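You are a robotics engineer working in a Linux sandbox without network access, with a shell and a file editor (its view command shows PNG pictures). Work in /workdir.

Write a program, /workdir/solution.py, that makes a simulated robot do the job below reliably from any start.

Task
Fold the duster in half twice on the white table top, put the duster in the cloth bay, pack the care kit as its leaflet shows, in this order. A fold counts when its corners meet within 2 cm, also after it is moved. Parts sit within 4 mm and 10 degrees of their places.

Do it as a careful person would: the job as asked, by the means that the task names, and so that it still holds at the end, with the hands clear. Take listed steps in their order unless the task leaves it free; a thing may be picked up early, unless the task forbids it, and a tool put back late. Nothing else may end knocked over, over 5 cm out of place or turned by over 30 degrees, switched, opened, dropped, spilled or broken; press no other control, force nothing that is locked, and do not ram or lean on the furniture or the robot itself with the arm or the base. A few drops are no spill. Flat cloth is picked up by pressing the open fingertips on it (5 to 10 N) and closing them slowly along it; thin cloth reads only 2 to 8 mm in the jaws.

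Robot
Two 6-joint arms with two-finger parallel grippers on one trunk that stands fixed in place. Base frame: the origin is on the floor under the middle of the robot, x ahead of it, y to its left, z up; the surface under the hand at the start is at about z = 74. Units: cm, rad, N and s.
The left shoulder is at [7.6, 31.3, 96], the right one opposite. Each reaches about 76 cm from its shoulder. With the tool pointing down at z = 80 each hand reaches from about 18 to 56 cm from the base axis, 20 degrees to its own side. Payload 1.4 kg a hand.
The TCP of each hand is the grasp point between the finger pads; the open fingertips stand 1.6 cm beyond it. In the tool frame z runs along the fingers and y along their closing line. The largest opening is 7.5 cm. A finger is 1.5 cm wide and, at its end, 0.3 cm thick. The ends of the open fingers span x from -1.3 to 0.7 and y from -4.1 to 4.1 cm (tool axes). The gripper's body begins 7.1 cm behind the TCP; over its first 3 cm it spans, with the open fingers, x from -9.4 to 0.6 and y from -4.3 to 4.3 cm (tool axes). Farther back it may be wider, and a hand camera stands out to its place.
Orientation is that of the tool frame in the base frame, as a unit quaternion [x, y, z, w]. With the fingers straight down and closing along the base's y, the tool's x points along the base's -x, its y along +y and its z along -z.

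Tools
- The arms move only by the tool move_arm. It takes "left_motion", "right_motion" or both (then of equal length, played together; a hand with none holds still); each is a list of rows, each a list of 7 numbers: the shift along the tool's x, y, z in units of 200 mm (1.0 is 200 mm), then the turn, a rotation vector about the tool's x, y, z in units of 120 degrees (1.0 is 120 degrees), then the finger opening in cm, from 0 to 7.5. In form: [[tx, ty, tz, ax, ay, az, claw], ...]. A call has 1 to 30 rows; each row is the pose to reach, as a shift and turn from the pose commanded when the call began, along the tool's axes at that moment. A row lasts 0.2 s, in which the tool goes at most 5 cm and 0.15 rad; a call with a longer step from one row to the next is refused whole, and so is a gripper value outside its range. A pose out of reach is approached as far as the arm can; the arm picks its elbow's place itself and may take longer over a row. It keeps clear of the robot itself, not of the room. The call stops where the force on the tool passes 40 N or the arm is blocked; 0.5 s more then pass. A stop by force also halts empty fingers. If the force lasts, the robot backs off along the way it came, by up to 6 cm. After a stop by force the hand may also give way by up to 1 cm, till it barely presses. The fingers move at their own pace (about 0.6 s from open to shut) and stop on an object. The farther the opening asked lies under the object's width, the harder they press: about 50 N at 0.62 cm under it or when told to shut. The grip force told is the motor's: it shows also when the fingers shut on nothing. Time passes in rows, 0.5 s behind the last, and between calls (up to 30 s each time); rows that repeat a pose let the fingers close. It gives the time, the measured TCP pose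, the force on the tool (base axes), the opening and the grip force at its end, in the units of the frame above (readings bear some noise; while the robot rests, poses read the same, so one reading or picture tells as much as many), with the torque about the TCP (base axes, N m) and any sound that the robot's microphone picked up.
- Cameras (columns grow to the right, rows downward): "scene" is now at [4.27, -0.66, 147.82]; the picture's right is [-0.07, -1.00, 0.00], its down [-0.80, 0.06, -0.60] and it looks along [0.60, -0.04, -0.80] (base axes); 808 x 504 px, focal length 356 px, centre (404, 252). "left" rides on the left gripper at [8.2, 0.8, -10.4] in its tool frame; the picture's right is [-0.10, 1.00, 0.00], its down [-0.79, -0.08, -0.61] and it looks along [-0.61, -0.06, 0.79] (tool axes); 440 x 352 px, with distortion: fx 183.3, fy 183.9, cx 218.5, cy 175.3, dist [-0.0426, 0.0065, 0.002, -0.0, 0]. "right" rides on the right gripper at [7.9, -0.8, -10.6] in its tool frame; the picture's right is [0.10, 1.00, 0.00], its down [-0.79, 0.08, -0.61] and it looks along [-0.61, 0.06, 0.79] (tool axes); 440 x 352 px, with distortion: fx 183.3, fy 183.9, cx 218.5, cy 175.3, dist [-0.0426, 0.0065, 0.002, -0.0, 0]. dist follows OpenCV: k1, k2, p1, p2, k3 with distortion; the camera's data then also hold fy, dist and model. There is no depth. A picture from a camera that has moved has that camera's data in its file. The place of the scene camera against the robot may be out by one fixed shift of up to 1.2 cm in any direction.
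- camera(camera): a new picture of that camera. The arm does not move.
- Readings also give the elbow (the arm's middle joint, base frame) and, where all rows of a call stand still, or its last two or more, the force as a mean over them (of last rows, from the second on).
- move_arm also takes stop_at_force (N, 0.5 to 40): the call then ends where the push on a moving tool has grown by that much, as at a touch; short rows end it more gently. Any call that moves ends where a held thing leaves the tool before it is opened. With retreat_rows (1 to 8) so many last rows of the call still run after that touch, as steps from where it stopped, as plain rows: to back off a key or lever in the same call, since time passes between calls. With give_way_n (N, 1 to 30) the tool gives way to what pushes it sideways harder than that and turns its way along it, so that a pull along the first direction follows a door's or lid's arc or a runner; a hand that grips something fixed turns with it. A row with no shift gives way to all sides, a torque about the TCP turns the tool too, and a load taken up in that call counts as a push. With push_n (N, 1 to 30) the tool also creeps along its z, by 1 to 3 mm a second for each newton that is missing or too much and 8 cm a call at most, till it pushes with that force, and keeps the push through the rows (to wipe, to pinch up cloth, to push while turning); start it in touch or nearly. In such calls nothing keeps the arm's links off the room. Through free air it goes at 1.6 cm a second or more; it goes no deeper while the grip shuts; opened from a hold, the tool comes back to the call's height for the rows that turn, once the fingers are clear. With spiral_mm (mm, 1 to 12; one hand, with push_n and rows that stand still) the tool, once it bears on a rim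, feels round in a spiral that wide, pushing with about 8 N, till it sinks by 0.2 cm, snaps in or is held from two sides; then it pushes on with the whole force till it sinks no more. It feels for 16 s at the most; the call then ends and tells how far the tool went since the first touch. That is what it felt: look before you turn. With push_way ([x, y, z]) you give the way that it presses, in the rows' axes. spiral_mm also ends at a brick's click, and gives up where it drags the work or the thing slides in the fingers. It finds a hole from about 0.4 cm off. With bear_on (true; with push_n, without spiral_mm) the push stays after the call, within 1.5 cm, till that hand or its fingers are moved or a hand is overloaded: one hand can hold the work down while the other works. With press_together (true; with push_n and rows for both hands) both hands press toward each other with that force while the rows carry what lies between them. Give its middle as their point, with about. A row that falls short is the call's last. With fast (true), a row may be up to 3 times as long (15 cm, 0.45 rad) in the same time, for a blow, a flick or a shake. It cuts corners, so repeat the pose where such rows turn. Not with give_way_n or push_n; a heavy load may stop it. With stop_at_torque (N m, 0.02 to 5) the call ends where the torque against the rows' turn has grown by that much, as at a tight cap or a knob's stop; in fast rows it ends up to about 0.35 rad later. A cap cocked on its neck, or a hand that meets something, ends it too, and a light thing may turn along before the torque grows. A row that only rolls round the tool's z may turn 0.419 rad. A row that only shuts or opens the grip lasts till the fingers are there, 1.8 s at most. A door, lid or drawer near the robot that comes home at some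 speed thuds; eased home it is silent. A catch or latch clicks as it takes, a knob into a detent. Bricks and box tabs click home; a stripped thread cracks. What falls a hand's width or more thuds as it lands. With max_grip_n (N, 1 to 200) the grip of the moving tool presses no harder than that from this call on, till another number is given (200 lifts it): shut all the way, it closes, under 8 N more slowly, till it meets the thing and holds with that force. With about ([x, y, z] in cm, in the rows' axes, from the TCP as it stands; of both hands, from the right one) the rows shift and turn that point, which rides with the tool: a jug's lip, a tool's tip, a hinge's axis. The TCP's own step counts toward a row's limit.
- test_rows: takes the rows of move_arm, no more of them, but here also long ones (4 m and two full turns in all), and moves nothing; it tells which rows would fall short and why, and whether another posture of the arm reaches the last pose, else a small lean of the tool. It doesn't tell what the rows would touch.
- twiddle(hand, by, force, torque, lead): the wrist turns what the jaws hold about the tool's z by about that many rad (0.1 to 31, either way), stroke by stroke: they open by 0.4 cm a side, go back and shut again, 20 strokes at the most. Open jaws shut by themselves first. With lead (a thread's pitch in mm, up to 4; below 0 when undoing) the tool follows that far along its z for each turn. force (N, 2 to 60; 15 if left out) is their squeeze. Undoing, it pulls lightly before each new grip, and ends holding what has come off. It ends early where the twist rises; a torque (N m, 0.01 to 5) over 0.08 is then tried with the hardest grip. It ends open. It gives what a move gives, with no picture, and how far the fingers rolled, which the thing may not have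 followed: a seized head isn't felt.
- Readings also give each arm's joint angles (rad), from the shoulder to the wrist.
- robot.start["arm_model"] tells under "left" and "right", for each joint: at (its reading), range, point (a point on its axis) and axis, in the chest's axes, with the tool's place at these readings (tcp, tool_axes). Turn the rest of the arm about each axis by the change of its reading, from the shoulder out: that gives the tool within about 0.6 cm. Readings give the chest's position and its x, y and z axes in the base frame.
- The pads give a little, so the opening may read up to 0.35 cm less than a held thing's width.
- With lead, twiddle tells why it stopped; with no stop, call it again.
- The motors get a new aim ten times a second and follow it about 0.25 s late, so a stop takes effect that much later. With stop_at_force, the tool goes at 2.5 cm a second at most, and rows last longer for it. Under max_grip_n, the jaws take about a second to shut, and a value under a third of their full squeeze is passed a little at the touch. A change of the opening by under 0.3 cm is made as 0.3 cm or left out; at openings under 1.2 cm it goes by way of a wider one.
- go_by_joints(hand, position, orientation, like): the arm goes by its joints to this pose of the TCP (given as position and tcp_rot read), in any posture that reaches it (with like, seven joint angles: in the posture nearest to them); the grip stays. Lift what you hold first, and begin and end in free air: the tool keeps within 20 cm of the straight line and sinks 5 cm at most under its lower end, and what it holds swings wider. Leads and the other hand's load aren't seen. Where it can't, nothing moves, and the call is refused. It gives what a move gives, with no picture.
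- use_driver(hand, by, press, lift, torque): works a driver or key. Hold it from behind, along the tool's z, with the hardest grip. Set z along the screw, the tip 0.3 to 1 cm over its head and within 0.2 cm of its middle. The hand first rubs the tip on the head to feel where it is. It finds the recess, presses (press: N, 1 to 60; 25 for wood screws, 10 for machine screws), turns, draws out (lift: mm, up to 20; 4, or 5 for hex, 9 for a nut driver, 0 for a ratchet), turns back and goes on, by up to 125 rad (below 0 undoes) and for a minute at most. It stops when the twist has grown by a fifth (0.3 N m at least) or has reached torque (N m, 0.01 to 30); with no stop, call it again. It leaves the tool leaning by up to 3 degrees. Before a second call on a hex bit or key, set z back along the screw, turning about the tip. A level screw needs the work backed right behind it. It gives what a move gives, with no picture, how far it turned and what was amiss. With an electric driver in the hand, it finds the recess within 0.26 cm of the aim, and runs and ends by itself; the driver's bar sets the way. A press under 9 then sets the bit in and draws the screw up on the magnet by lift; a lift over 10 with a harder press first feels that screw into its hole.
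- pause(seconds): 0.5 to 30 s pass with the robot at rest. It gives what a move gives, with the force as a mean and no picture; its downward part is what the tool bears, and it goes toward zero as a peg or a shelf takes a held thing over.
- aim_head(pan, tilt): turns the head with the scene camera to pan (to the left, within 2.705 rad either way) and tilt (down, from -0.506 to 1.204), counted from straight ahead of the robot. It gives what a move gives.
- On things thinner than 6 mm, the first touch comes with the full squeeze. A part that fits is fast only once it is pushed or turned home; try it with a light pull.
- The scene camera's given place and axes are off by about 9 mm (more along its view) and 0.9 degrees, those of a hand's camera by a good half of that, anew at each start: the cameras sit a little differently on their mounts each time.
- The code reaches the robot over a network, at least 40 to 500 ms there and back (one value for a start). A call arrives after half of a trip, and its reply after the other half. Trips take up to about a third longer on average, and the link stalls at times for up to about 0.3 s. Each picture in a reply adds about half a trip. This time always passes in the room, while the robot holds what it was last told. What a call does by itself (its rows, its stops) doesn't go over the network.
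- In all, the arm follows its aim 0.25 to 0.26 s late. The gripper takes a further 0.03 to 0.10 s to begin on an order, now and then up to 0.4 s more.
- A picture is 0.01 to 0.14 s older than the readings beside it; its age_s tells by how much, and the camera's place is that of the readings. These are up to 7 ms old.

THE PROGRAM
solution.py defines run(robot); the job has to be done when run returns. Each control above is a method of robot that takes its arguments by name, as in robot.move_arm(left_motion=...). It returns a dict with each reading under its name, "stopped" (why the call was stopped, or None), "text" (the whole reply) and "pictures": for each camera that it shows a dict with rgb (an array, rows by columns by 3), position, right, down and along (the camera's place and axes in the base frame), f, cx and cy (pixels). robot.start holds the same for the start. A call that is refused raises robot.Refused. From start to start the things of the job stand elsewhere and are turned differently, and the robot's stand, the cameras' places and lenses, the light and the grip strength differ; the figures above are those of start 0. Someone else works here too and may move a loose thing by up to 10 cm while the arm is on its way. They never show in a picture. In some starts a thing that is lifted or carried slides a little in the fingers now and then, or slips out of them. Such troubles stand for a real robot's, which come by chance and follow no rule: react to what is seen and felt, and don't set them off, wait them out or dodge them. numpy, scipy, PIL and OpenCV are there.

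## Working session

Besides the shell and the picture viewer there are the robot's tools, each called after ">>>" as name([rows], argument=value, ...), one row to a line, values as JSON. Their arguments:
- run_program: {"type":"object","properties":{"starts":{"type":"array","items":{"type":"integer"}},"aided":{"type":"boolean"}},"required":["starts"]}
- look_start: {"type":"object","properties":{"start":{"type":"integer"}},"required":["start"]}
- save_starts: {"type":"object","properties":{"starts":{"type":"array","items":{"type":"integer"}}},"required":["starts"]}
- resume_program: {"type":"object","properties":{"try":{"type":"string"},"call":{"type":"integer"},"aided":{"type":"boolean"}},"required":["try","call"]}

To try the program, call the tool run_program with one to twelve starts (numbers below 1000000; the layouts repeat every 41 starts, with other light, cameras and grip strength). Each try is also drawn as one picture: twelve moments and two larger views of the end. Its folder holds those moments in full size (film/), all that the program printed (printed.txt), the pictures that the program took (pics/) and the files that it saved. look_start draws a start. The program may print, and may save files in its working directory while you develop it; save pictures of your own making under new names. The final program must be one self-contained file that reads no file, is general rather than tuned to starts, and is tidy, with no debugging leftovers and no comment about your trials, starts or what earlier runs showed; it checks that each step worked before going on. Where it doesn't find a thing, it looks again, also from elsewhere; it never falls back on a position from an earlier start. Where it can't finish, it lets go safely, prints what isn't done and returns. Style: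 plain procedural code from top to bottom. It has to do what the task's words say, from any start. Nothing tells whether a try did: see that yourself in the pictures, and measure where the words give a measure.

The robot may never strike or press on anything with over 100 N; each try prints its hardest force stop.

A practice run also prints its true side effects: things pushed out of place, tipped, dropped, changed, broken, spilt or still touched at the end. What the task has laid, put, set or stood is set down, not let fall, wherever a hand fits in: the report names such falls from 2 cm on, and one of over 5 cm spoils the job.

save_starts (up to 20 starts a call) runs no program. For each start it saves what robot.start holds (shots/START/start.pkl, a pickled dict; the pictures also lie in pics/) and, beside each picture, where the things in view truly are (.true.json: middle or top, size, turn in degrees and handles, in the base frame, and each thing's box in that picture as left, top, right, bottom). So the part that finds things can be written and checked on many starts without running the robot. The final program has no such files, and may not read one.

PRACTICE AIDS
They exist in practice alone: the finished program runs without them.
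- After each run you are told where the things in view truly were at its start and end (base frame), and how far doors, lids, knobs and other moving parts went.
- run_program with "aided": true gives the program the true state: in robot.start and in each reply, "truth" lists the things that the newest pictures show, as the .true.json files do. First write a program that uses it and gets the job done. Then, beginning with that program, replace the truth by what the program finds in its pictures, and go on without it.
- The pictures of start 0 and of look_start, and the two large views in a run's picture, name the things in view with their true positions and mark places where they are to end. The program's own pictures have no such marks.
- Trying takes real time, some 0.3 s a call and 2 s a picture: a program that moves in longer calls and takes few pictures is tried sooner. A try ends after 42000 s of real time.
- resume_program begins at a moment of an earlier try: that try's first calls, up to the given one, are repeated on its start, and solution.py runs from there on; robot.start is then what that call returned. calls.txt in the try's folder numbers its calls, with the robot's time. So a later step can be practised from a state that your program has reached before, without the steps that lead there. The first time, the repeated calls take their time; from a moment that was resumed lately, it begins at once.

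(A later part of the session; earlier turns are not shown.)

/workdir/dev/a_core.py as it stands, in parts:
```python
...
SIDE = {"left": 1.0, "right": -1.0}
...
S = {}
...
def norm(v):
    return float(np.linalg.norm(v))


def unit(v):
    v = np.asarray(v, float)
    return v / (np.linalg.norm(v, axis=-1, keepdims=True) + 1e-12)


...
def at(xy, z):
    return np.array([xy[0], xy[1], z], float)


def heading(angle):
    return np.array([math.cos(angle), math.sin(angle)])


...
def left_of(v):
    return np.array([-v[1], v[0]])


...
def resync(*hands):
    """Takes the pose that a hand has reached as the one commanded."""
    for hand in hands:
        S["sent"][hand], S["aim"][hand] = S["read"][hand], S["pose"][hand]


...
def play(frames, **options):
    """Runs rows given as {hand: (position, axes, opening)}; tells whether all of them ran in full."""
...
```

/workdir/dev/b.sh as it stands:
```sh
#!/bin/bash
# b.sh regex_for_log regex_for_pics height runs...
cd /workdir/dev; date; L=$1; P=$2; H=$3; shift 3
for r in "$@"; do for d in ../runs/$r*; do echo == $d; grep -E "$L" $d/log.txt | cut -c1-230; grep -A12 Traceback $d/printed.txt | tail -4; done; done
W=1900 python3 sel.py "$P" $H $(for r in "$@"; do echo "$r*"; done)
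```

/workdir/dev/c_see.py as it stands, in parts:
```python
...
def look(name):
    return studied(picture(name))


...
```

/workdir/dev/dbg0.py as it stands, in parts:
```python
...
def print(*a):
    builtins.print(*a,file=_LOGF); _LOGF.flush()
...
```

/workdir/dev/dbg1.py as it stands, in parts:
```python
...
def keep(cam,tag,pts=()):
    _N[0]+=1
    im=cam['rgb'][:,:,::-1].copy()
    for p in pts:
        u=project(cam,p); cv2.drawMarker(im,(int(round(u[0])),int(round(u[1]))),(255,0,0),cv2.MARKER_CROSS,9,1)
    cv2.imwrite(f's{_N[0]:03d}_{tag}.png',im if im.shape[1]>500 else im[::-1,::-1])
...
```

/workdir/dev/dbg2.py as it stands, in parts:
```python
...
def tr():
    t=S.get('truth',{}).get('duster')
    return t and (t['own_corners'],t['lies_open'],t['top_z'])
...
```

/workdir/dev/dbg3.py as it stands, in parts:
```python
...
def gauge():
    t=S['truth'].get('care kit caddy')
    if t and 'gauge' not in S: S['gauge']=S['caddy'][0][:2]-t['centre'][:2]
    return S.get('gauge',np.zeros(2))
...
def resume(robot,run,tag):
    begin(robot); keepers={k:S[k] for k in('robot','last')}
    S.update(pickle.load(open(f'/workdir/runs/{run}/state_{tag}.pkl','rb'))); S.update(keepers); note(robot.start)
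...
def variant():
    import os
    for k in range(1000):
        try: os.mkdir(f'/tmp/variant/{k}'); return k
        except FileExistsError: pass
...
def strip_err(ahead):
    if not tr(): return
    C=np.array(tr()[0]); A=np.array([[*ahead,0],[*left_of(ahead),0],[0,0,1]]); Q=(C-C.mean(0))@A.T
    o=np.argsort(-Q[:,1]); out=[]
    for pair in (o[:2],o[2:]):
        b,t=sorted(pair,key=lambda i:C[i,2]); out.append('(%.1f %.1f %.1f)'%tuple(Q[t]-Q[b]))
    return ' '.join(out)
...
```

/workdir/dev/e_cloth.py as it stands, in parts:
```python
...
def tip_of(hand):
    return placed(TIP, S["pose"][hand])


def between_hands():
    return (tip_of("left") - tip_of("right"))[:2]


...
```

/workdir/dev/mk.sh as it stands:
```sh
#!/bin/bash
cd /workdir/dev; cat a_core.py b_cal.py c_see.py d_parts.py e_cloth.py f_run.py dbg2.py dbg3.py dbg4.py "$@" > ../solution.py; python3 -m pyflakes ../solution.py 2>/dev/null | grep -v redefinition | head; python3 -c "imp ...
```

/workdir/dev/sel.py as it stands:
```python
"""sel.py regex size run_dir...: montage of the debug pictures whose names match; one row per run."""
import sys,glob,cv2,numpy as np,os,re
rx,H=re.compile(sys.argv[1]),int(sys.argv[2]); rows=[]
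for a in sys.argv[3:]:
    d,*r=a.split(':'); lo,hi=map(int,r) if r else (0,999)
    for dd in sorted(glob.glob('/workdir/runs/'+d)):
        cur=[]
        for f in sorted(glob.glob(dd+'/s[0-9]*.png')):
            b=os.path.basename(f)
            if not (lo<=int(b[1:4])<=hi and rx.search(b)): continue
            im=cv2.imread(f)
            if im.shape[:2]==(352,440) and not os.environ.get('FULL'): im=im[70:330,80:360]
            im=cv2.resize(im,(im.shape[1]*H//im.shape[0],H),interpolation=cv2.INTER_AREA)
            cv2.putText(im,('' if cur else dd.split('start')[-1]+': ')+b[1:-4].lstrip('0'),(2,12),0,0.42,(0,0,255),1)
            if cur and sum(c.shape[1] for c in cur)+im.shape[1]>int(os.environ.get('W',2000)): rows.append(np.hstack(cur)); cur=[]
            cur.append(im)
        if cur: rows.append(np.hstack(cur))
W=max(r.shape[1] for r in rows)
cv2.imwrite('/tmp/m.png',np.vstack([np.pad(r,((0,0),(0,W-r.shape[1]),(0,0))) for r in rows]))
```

View /tmp/m.png

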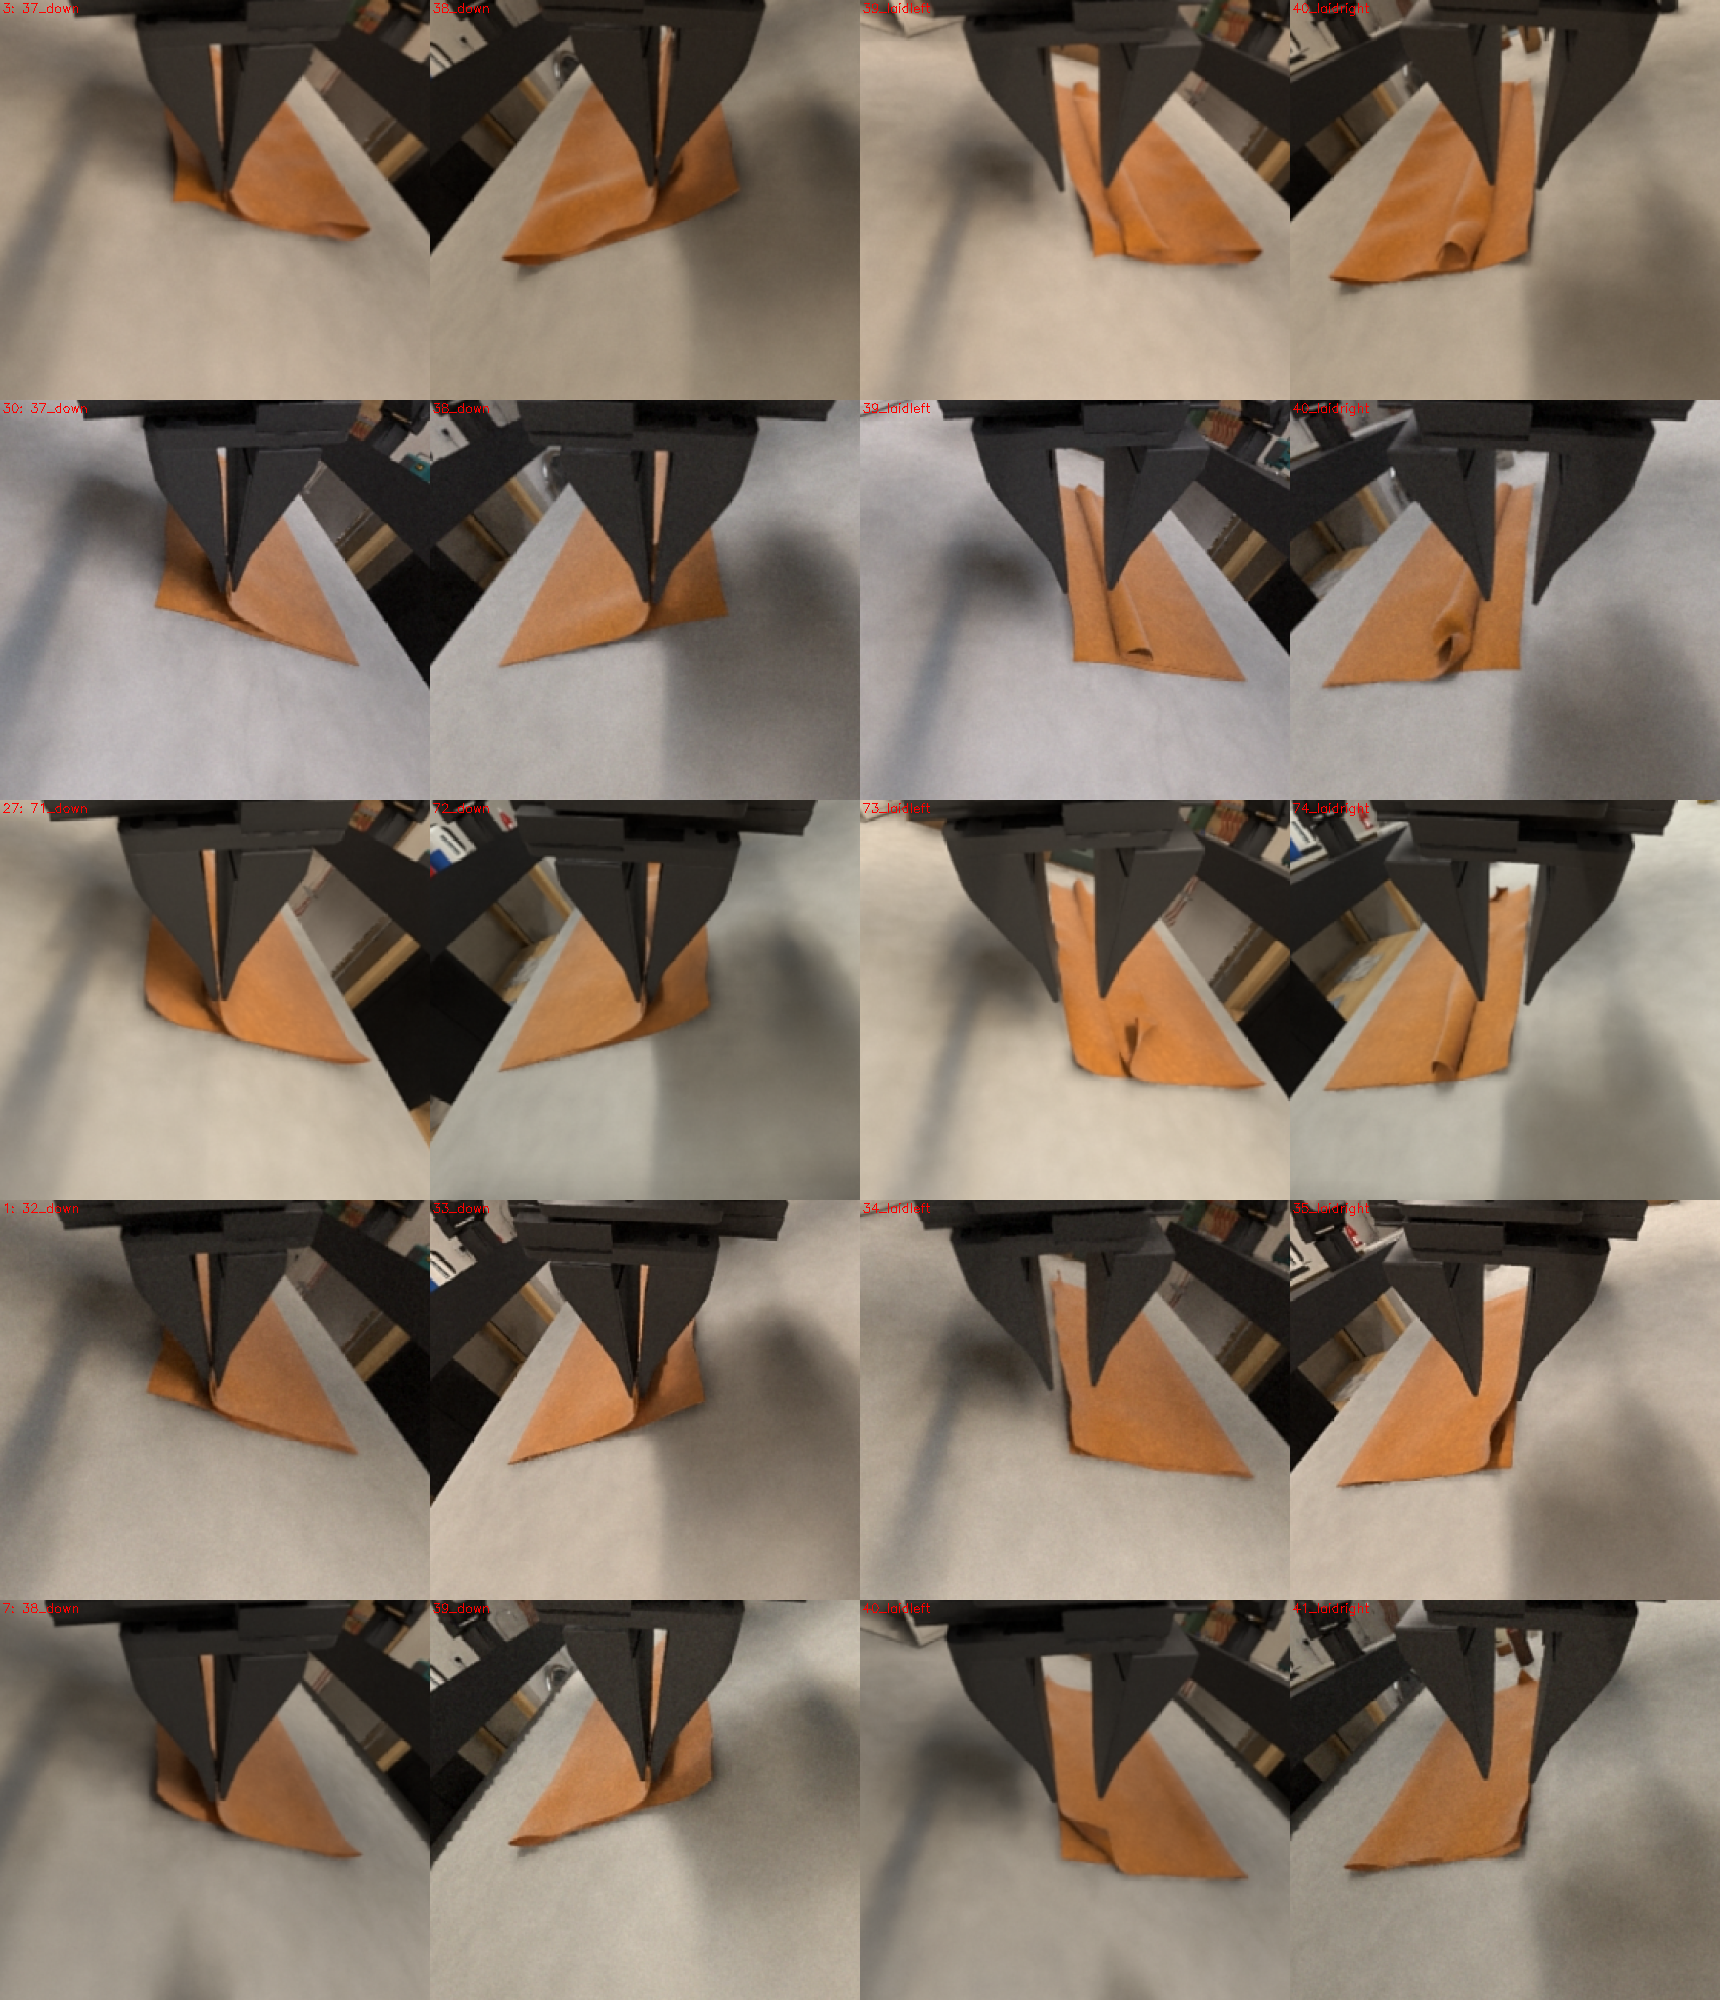

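```bash
cd /workdir/dev; grep -E " 44[01]\.[0-9] s" ../runs/165_start3/calls.txt; grep -E " 48[23]\.[0-9] s" ../runs/165_start30/calls.txt; ls ../runs/165_start3/state* ../runs/165_start30/state*
```

```text
320 441.4 s move_arm
321 441.7 s camera
305 483.5 s move_arm
306 483.8 s camera
../runs/165_start3/state_edge30.pkl
../runs/165_start3/state_edge67.pkl
../runs/165_start3/state_packet112.pkl
../runs/165_start3/state_turned87.pkl
../runs/165_start30/state_bay79.pkl
../runs/165_start30/state_edge30.pkl
../runs/165_start30/state_packet75.pkl
../runs/165_start30/state_turned50.pkl
```

```bash
cd /workdir/dev; cat > y2.py <<'E'

def rel(tag, O):
    for hand in ('right',): keep(look(hand), 'R' + tag)
    C = np.array(tr()[0]) + at(gauge(), 0)
    print('REL', tag, [[(c - O[h]).round(1).tolist() for c in C if norm(c - O[h]) < 9] for h in SIDE], strip_err(heading(0)))

def run(robot):
    k = variant(); print('VAR', k)
    resume(robot, *(('165_start3', 'edge30') if robot.start['time'] < 460 else ('165_start30', 'edge30'))); resync(*SIDE); S['grip'].update(left=0.0, right=0.0)
    O = {h: tip_of(h) for h in SIDE}; way = -left_of(unit(between_hands())); start = dict(S['aim'])
    groups = [[(0.7, 0, 0), (1.4, 0, 0), (2, 0, 0), (2, 0, 0)], [(2, 0.7, 0), (2, 1.4, 0)], [(2, 2.1, 0), (2, 2.8, 0)], [(2, 3.5, 0), (2, 4.2, 0)], [(2, 4.9, 0), (2, 5.3, 1), (2, 5.3, 3.5)]]
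    rel('down', O)
    for i, g in enumerate(groups):
        keepaim = dict(S['aim']); frames = []
        for opening, ahead, up in g:
            frames.append({h: (p + R[:, 1] * np.sign(R[:2, 1] @ -way) * opening / 2 + at(way * ahead, up), R, float(opening)) for h, (p, R) in start.items()})
        play(frames); rel(str(i), O)
E
rm -rf /tmp/variant/*; ./mk.sh l2.py y2.py
```

```text
(no output)
```

>>> resume_program(try="165_start3", call=320, aided=true)

```text
start 3: the program ran to its end; ended at 449 s after 11 calls; force stops 0; side effects: ck cloth is still touched; picture: runs/179_start3/film.png
truly, at the start (base frame, cm): duster middle [41.4, -12.6, 76.3], its own corners [[35.3, -12.5, 74.1], [38.0, -22.5, 74.1], [36.0, -12.8, 78.3], [43.4, -1.0, 74.1]], 23% lying open; white table top top [51.0, -12.0, 74.0], turned -90.0 degrees; cloth bay top [44.5, -44.5, 74.4], turned -90.0 degrees; worktop oil bottle middle [43.5, 22.1, 79.6], turned 58.0 degrees; green beeswax tin middle [58.4, 14.6, 76.3], turned -46.0 degrees; touch up pot middle [21.3, 33.6, 76.9], turned 46.0 degrees; cork block middle [27.5, 25.6, 77.7], turned -114.0 degrees; brown filler stick middle [71.5, 26.5, 77.0], turned 82.0 degrees; white filler stick middle [46.7, 13.8, 77.0], turned -99.0 degrees; black filler stick middle [62.8, 26.2, 77.0], turned 148.0 degrees; yellow filler stick middle [29.0, 3.0, 77.0], turned -102.0 degrees; folded shorts middle [36.0, 68.8, 76.4], turned -89.0 degrees; folded shorts middle [35.4, 67.9, 74.8], turned -91.0 degrees; care kit caddy middle [38.1, -44.5, 75.7], turned -90.0 degrees
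truly, at the end (base frame, cm): duster middle [36.4, -1.5, 74.3], its own corners [[36.6, 13.2, 75.3], [41.8, 13.6, 74.1], [44.6, -15.4, 74.2], [38.7, -15.8, 74.9]], 49% lying open; white table top top [51.0, -12.0, 74.0], turned -90.0 degrees; cloth bay top [44.5, -44.5, 74.4], turned -90.0 degrees; worktop oil bottle middle [32.9, 38.2, 79.6], turned 86.0 degrees; green beeswax tin middle [52.0, 36.2, 76.3], turned -22.0 degrees; touch up pot middle [21.3, 33.6, 76.9], turned 46.0 degrees; cork block middle [40.8, 30.1, 77.7], turned -89.0 degrees; brown filler stick middle [71.5, 26.5, 77.0], turned 82.0 degrees; white filler stick middle [42.9, 40.0, 77.0], turned -74.0 degrees; black filler stick middle [62.8, 26.2, 77.0], turned 148.0 degrees; yellow filler stick middle [30.7, 28.1, 77.0], turned -93.0 degrees; care kit caddy middle [38.1, -44.5, 75.7], turned -90.0 degrees; care kit leaflet middle [71.0, -40.4, 87.3], turned -97.0 degrees
```

```bash
cd /workdir/dev; ./b.sh 'VAR|REL|PLAY' 'R' 560 179; cat d_parts.py | sed -n 1,330p
```

```text
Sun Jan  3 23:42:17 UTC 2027
== ../runs/179_start3
   0.0 VAR 0
 441.4 REL down [[[-0.1, 1.0, -0.2], [2.2, 0.7, -1.5]], [[4.0, -1.5, -0.6], [0.2, -1.3, -0.0]]] (-2.3 0.3 1.3) (-3.8 0.2 0.6)
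 443.3 REL 0 [[[-1.5, 0.7, 0.3], [2.3, 0.7, -1.5]], [[4.0, -1.5, -0.5], [-2.1, -1.6, 0.1]]] (-3.8 0.0 1.8) (-6.1 -0.1 0.6)
 444.6 REL 1 [[[-0.3, 0.8, 0.4], [2.3, 0.8, -1.5]], [[4.0, -1.4, -0.5], [-2.1, -1.8, -0.8]]] (-2.6 0.0 1.9) (6.1 0.4 0.3)
 446.0 REL 2 [[[-2.9, 0.4, -0.3], [2.3, 0.8, -1.5]], [[4.1, -1.5, -0.7], [-1.8, -1.9, -0.5]]] (-5.2 -0.4 1.2) (-5.9 -0.4 0.2)
 447.2    PLAY None ['left hand out of reach, approached as far as the arm can: row 1 (row 1: joint 4 at its end (1 is at the shoulder); short by 0.7 cm and 0.0 rad)', 'right hand out of reach, approached as far as the arm can: ro
 447.2 REL 3 [[[-2.9, 0.4, -0.3], [2.3, 0.8, -1.5]], [[4.1, -1.5, -1.2], [-1.8, -1.9, -0.5]]] (-5.2 -0.4 1.2) (-5.9 -0.4 0.7)
 448.2    PLAY None ['left hand out of reach, approached as far as the arm can: row 1 (row 1: joint 4 at its end (1 is at the shoulder); short by 1.9 cm and 0.017 rad)', 'right hand out of reach, approached as far as the arm can: 
 448.2 REL 4 [[[-2.9, 0.4, -0.3], [2.3, 0.8, -1.5]], [[4.1, -1.5, -1.2], [-1.8, -1.9, -0.5]]] (-5.2 -0.4 1.2) (-5.9 -0.4 0.7)


# ---------------------------------------------------------------- what stands where

SEEN = 0.3


def find_table(view):
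    """The middle of the table top: its outline is tried round about the caddy and the duster."""
    spots = grid(S["caddy"][0][:2] + [0, 18], S["caddy"][0][:2] + [26, 46], 0.5)
    return best_pose(TABLE, [view], spots, TABLE_Z, [np.eye(3)])[1][0][:2]


def block(low, high):
    """An obstacle (pose, half sizes, is round) that is square to the base frame."""
    low, high = np.array(low, float), np.array(high, float)
    return ((low + high) / 2, np.eye(3)), (high - low) / 2, False


def obstacles(without=()):
    """Everything that a hand has to keep off, by name."""
    x, y = S["table"]
    things = {name: (pose, PARTS[name]["size"] / 2, PARTS[name]["round"]) for name, pose in S["parts"].items()}
    things["caddy"] = (raised(S["caddy"], 1.55), np.append(CADDY_HALF, 1.55), False)
    things["bay"] = (chain(S["caddy"], (np.array([BAY_X, 0, 2.0]), np.eye(3))), np.array([11.0, 11.0, 2.0]), False)
    things["plate"] = block((-20, -PLATE[1], 78), PLATE - [0.5, 0, 0.5])
    things["leaflet"] = block((x + 8, y - 54, 70), (x + 34, y + 1, 101))
    things["next table"] = block((0, y + 61, 70), (x + 40, y + 120, 78))
    if S["duster"] is not None:
        things["duster"] = S["duster"]
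    return {name: thing for name, thing in things.items() if name not in without}


def distances(points, thing):
    (p, R), half, is_round = thing
    q = (points - p) @ R
    over = np.abs(q) - half
    if is_round:
        over = np.stack([np.hypot(q[..., 0], q[..., 1]) - half[0], over[..., 2]], -1)
    return np.linalg.norm(np.maximum(over, 0), axis=-1) + np.minimum(over.max(-1), 0)


def clearance(points, things):
    return min(float(distances(points, thing).min()) for thing in things.values())


def hand_points(opening):
    """Points on the fingers, the gripper's body and its camera, in tool axes."""
    body = [[-4.4 + 5 * math.cos(a), 5 * math.sin(a), z] for a in np.arange(10) * math.pi / 5
            for z in (-7.1, -10.0, -14.0, -18.0)]
    rail = [[x, y, -7.1] for x in (0.6, -2.0, -4.5, -7.0) for y in np.linspace(-7, 7, 7)]
    camera = [[8.6 + x, y, -11.4 + z] for x in (-1.7, 1.7) for y in (-2.2, 0, 2.2) for z in (-1.7, 1.7)]
    return np.vstack([finger_points(opening, 1), finger_points(opening, -1), body, rail, camera, [[4.0, 0, -11.0]]])


def placed(points, pose):
    return pose[0] + points @ pose[1].T


def table_spots(step, border):
    x, y = S["table"]
    return grid((max(x - 34 + border, 17), y - 59 + border), (x + 34 - border, y + 59 - border), step)


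def is_upright(pose):
    return pose[1][2, 2] > 0.95


def search_part(name, views, near=None, stands=False):
    """Looks for the part in these pictures wherever nothing else is known to be. Gives its support and pose."""
    spots = table_spots(0.5, 1.5)
    if near is not None:
        spots = spots[np.linalg.norm(spots - near[:2], axis=1) < 6]
    places = np.column_stack([spots, np.full(len(spots), TABLE_Z + 1)])
    things = obstacles((name, "duster", "plate", "caddy", "bay"))
    free = np.min([distances(places, thing) - 2 * (key == "leaflet") for key, thing in things.items()], 0) > 0.3
    x, y, _ = ((places - S["caddy"][0]) @ S["caddy"][1]).T
    on_caddy = (np.abs(x) < CADDY_HALF[0]) & (np.abs(y) < CADDY_HALF[1])
    levels = [(TABLE_Z, ~on_caddy)]
    if not stands:
        levels += [(TABLE_Z + FOAM_Z, on_caddy & (x < BAY_X - BAY_HALF)), (TABLE_Z + 0.9, on_caddy & (x > BAY_X - BAY_HALF))]
    found = [(0.0, None)]
    for level, there in levels:
        for fallen in (False,) if stands else (False, True):
            if (free & there).any():
                score, pose = find_part(name, views, spots[free & there], level, fallen)
                found.append((score - 0.04 * fallen - 0.1 * (level > TABLE_Z), pose))
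    print("search", name, len(views), *["%.2f %s" % (a, b[0].round(1)) for a, b in found if b and a > 0.2], S["truth"].get(TN[name], {}).get("centre"))  # DEV
    return max(found, key=lambda pair: pair[0])


def overviews(spot, hand=None):
    """Two pictures of the spot by a hand's camera, from well above everything and from either side."""
    hand, views = hand or ("left" if spot[1] > -5 else "right"), []
    park(other_hand(hand))
    for side in (-0.4, 0.4):
        reach = np.clip(norm(spot[:2] - BASE[hand][:2]) - 4, 24, 42)
        p = at(BASE[hand][:2] + reach * heading(bearing(hand, spot) - side / 2), 93.0)
        p[0] = max(p[0], 27.0)
        here = S["aim"][hand]
        travel({hand: [with_room(hand, raised(here, max(0.0, 93 - here[0][2]))),
                       (p, tool(bearing(hand, spot) + side, 0.1 if reach > 30 else -0.1))]})
        views.append(look(hand))
    return views


def locate(name):
    """Finds a part that is not where it was thought to be: from the head, then from close by with a hand's camera."""
    last = S["parts"].pop(name, None)
    park("left", "right")
    views = [look("scene")]
    middle = at(S["table"] + [-10, 25], TABLE_Z)
    spots = [None, S.pop("lost at", middle if last is None else last[0]), middle, middle - [0, 35, 0],
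             middle + [-14, 12, 0], S["caddy"][0], middle + [22, 10, 0]]
    for spot in spots:
        if spot is not None:
            views += overviews(spot)
        score, pose = search_part(name, views)
        if score > 0.25:
            close = overviews(pose[0])
            score, pose = search_part(name, views[:1] + close, pose[0])
            if score > 0.42:
                S["parts"][name] = pose
                return
            views += close
    raise Failed(f"the part '{name}' is not to be found")


def check_parts():
    """Looks whether the loose parts still stand where they were, and finds those again that have been moved."""
    view = look("scene")
    for name, (p, R) in list(S["parts"].items()):
        places = np.column_stack([grid(p[:2] - 1.2, p[:2] + 1.2, 0.3), np.full(81, p[2])])
        score = float(support(PARTS[name], [view], places, R).max())
        before, at_the_time = S["shown"].get(name, (0.0, p))
        S["shown"][name] = (score, p)
        if name not in S["packed"] and score < 0.4 * before and norm(p - at_the_time) < 0.5:
            print("moved?", name, score, before)  # DEV
            del S["shown"][name]
            locate(name)


# ---------------------------------------------------------------- planning a part's move

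GRIP_HEIGHT = {"pot": 5.2, "tin": 4.65, "bottle": 6.2, "cork": 6.0, **{stick: 5.7 for stick in STICKS}}


def grasp_of(name, pitch, crosswise):
    """The tool's pose in the part's frame, and how wide the part is between the fingers.
    At full stretch only the fingertips take it."""
    size, R = PARTS[name]["size"], tool(math.pi / 2 * crosswise, pitch)
    short = 0.22 * size[crosswise] * (pitch > 1.0)
    pad = at(-short * heading(math.pi / 2 * crosswise), GRIP_HEIGHT[name] - 1.0 - size[2] / 2)
    return (pad - R @ [-0.3, 0, 1.0], R), size[1 - crosswise]


def variants(name, pose):
    """The poses in which the part looks the same."""
    count = 24 if PARTS[name]["round"] else 2 if name == "cork" else 4
    ends = [pose] if PARTS[name]["round"] or is_upright(pose) else [pose, (pose[0], pose[1] @ rot([math.pi, 0, 0]))]
    return [turned(end, 2 * math.pi * k / count) for end in ends for k in range(count)]


def tool_on(pose, grasp):
    """The tool's pose for this grasp of a part at pose, with the fingertips kept off the table."""
    held_at = chain(pose, grasp)
    return raised(held_at, max(0.0, TABLE_Z + 0.35 - placed(finger_points(2, 1), held_at)[:, 2].min()))


def behind_plate(held_at, point):
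    """Whether the robot's plate hides the point from the camera of a hand at this pose."""
    eye = placed(np.array([8.0, 0, -10.5]), held_at)
    x, y, _ = eye + (point - eye) * (eye[2] - PLATE[2]) / (eye[2] - point[2])
    return eye[2] > PLATE[2] and x < PLATE[0] + 1.2 and abs(y) < PLATE[1]


def easiest(hand, options, grasp, opening, things, limit=math.inf):
    """Of (cost, part's pose) options the cheapest at which the hand can hold the part, clear of everything."""
    ranked = []
    for cost, pose in options:
        held_at = tool_on(pose, grasp)
        q = motor_joints(hand, *held_at)
        spare = min((q - LOW).min(), (HIGH - q).min())
        if spare > 0.04 and abs(held_at[1][2, 1]) < 0.15:
            ranked.append((cost + 0.25 * abs(q[5]) + 0.3 * abs(q[4]) + 2 * max(0.0, 0.3 - spare), pose, held_at))
    best, points = None, hand_points(opening)
    for cost, pose, held_at in sorted(ranked, key=lambda entry: entry[0]):
        if cost >= limit:
            break
        cloud = placed(points, held_at)
        room = min(clearance(cloud, things), cloud[:, 2].min() - TABLE_Z + 0.5)
        cost += 0.8 * max(0.0, 1.5 - room)
        cost += 0.4 * behind_plate(held_at, pose[0] - 2 * UP)
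        if room > 0.3 and cost < limit and has_room(hand, held_at):
            best, limit = (cost, pose), cost
    return best


def plan_move(hand, name, goals, pitches, without=()):
    """The best way for a hand to take the part and set it at one of the (cost, pose) goals, or None."""
    things, best = obstacles((name, "duster", *without)), None
    starts = [(0.0, pose) for pose in variants(name, S["parts"][name])]
    if PARTS[name]["round"] and is_upright(starts[0][1]):
        starts.append((0.0, (starts[0][1][0], rot([0, 0, bearing(hand, starts[0][1][0])]))))
    for pitch in sorted(np.radians(pitches), key=abs):
        for crosswise in (0, 1) if name == "cork" else (0,):
            grasp, width = grasp_of(name, pitch, crosswise)
            limit = (best["cost"] if best else math.inf) - abs(pitch)
            start = easiest(hand, starts, grasp, min(width + 2.0, OPEN), things, limit)
            goal = start and easiest(hand, goals, grasp, width + 0.8, things, limit - start[0])
            if goal:
                best = {"hand": hand, "name": name, "cost": abs(pitch) + start[0] + goal[0], "grasp": grasp,
                        "width": width, "start": start[1], "goal": goal[1], "pitch": pitch}
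    return best


def standing_places(name, hand, wanted, allowed):
    """(cost, pose) for standing the part on free table at one of the allowed spots, cheaper near wanted."""
    spots = table_spots(2.0, 5.5)
    spots = spots[allowed(spots) & (spots[:, 0] > 27) & (np.linalg.norm(spots - BASE[hand][:2], axis=1) < 56)]
    places = np.column_stack([spots, np.full(len(spots), TABLE_Z + 2)])
    room = np.min([distances(places, thing) for thing in obstacles((name,)).values()], 0) - PARTS[name]["size"][0] / 2
    costs = np.where(room > 2.5, 0.06 * np.linalg.norm(spots - wanted, axis=1) + 0.3 * np.maximum(0, 6 - room), np.inf)
    order = [i for i in np.argsort(costs) if np.isfinite(costs[i])]
    z = TABLE_Z + PARTS[name]["size"][2] / 2
    return [(costs[i], (at(spots[i], z), rot([0, 0, bearing(hand, spots[i]) + turn])))
            for i in order[:10] + order[10::12] for turn in (0, 0.75, -0.75, math.pi / 2, -math.pi / 2)]


# ---------------------------------------------------------------- moving a part

def way_over(hand, goal, load=None):
    """The hand's way to goal: empty over the top of everything, with a load (its points) as low as is safe."""
    points, things = hand_points(S["grip"][hand]), obstacles()
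    points = points if load is None else np.vstack([points, load])
    ends = (S["aim"][hand], goal)
    for level in np.arange(TABLE_Z + (13 if load is None else 2.5), TABLE_Z + 15, 1.5):
        way = [raised(pose, max(0.0, level - placed(points, pose)[:, 2].min())) for pose in ends]
        way[1:1] = [(at([30, pose[0][1]], pose[0][2]), pose[1]) for pose in way
                    if pose[0][0] < 29 and abs(pose[0][1]) < 48 and norm(goal[0][:2] - ends[0][0][:2]) > 6]
        frames = frames_along({hand: way}, 2.0)[len(frames_along({hand: way[:1]}, 2.0)):]
        if all(clearance(placed(points, frame[hand][:2]), things) > 1.4 for frame in frames):
            break
    return [raised(ends[0], 1.0), with_room(hand, way[0]), *way[1:-1], with_room(hand, way[-1]), goal]


def go_over(hand, goal, load=None):
    return travel({hand: way_over(hand, goal, load)})


def settle(hand, goal, step=2.0):
    """Moves to goal and takes up once what the soft joints leave between the command and the pose."""
    whole = straight(hand, *goal, step=step)
    behind = goal[0] - S["pose"][hand][0]
    if whole and 0.12 < norm(behind) < 1.0:
        whole = straight(hand, goal[0] + behind, goal[1])
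    return whole


def closer_look(name, view, pose, radius):
    """The part's pose in a hand's picture if it still rests the same way near pose, or is hidden there; else None."""
    shape = PARTS[name]
    if behind_plate(view["tool"], pose[0]):
        return pose
    turns = [0.0] if shape["round"] and is_upright(pose) else np.arange(-0.3, 0.31, 0.15)
    score, found = best_pose(shape, [view], grid(pose[0][:2] - radius, pose[0][:2] + radius, 0.2), pose[0][2],
                             [rot([0, 0, turn]) @ pose[1] for turn in turns], shaded=True)
    keep(view, name + "_look", shapes=[(shape, found)] if found else [])  # DEV
    print("look", name, "%.2f" % score, found and found[0] - pose[0], S["truth"].get(TN[name], {}).get("centre"))  # DEV
    return found if score > SEEN else None


def take(plan):
    """Grips the part as planned. Gives its pose in the tool's frame, or None if it was not there or not gripped."""
    hand, name, grasp, pose = plan["hand"], plan["name"], plan["grasp"], plan["start"]
    S["grip"][hand] = min(plan["width"] + 2.0, OPEN)
    top = placed(PARTS[name]["edges"][0], pose)[:, 2].max()
    above = top + 1.0 - placed(finger_points(2, 1), tool_on(pose, grasp))[:, 2].min()
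    if not go_over(hand, raised(tool_on(pose, grasp), above)):
        return None
    for radius, height in ((1.6, above), (0.6, 0.0)):
        seen = closer_look(name, look(hand), pose, radius)
        if seen is None:
            straight(hand, *raised(S["aim"][hand], above - height))
            return None
        pose = S["parts"][name] = seen
        goal = tool_on(pose, grasp)
        if height and norm(goal[0][:2] - S["pose"][hand][0][:2]) > 0.3:
            straight(hand, *raised(goal, height))
        if (height or norm(goal[0] - S["pose"][hand][0]) > 0.15) and not settle(hand, goal):
            straight(hand, *raised(S["aim"][hand], above))
            return None
    set_grip([hand], [plan["width"] + 0.8, plan["width"] + 0.3, 0.0, 0.0])
    st(hand, "gripped")  # DEV
    if not holds(plan):
        let_go_of(plan)
        return None
    view = look(hand)
    return in_hand(plan, view, centred(name, chain(inverse(view["tool"]), pose)))


def centred(name, held):
    """The part's pose in the tool's frame once the pads have centred and squared it."""
    p, R = held
    closing = R[1] * [1, 1, 0] if PARTS[name]["round"] else np.round(R[1])
    return p * [1, 0, 1], rot(np.cross(R @ unit(closing), [0, 1, 0])) @ R


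def holds(plan):
    return abs(gap(plan["hand"]) - plan["width"]) < 0.7


def let_go_of(plan, by=1.6):
    """Opens the fingers and lifts them clear of the part."""
    hand = plan["hand"]
    set_grip([hand], [min(plan["width"] + extra, OPEN) for extra in (0.3, by, by)])
    travel({hand: [raised(S["aim"][hand], 4.0 if plan["name"] != "bottle" else 8.0)]}, step=2.0)


def in_hand(plan, view, held):
    """The part's pose in the tool's frame as this picture shows it; it can slide or swing between the pads."""
    shape, down = PARTS[plan["name"]], -view["tool"][1][2] * [1, 0, 1]
    views = [dict(unhidden(view, placed(held[0], view["tool"])), pose=S["fix"][plan["hand"]]["mount"])]
    slides = np.array([down * slide + [x, 0, 0] for x, slide in grid((-0.15, 0.0), (0.15, 1.8), 0.15)])
    best = (float(support(shape, views, held[0][None], held[1], shaded=True)[0]) + 0.08, held)
    for swing in (0.0, -0.06, 0.06, -0.13, 0.13, -0.22, 0.22):
        p, R = chain((TIP / 2, rot([0, swing, 0])), (held[0] - TIP / 2, held[1]))
        scores = support(shape, views, p + slides, R, shaded=True) - 0.1 * np.linalg.norm(slides, axis=1)
        p, R = fit_pose(shape, views, (p + slides[scores.argmax()], R), [0.06, 0.02, 0.1, 0, 0.02, 0.005], (2, 1.5))
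        score = support(shape, views, p[None], R, shaded=True)[0] - 0.12 * norm(p - held[0]) - 0.6 * abs(swing)
```

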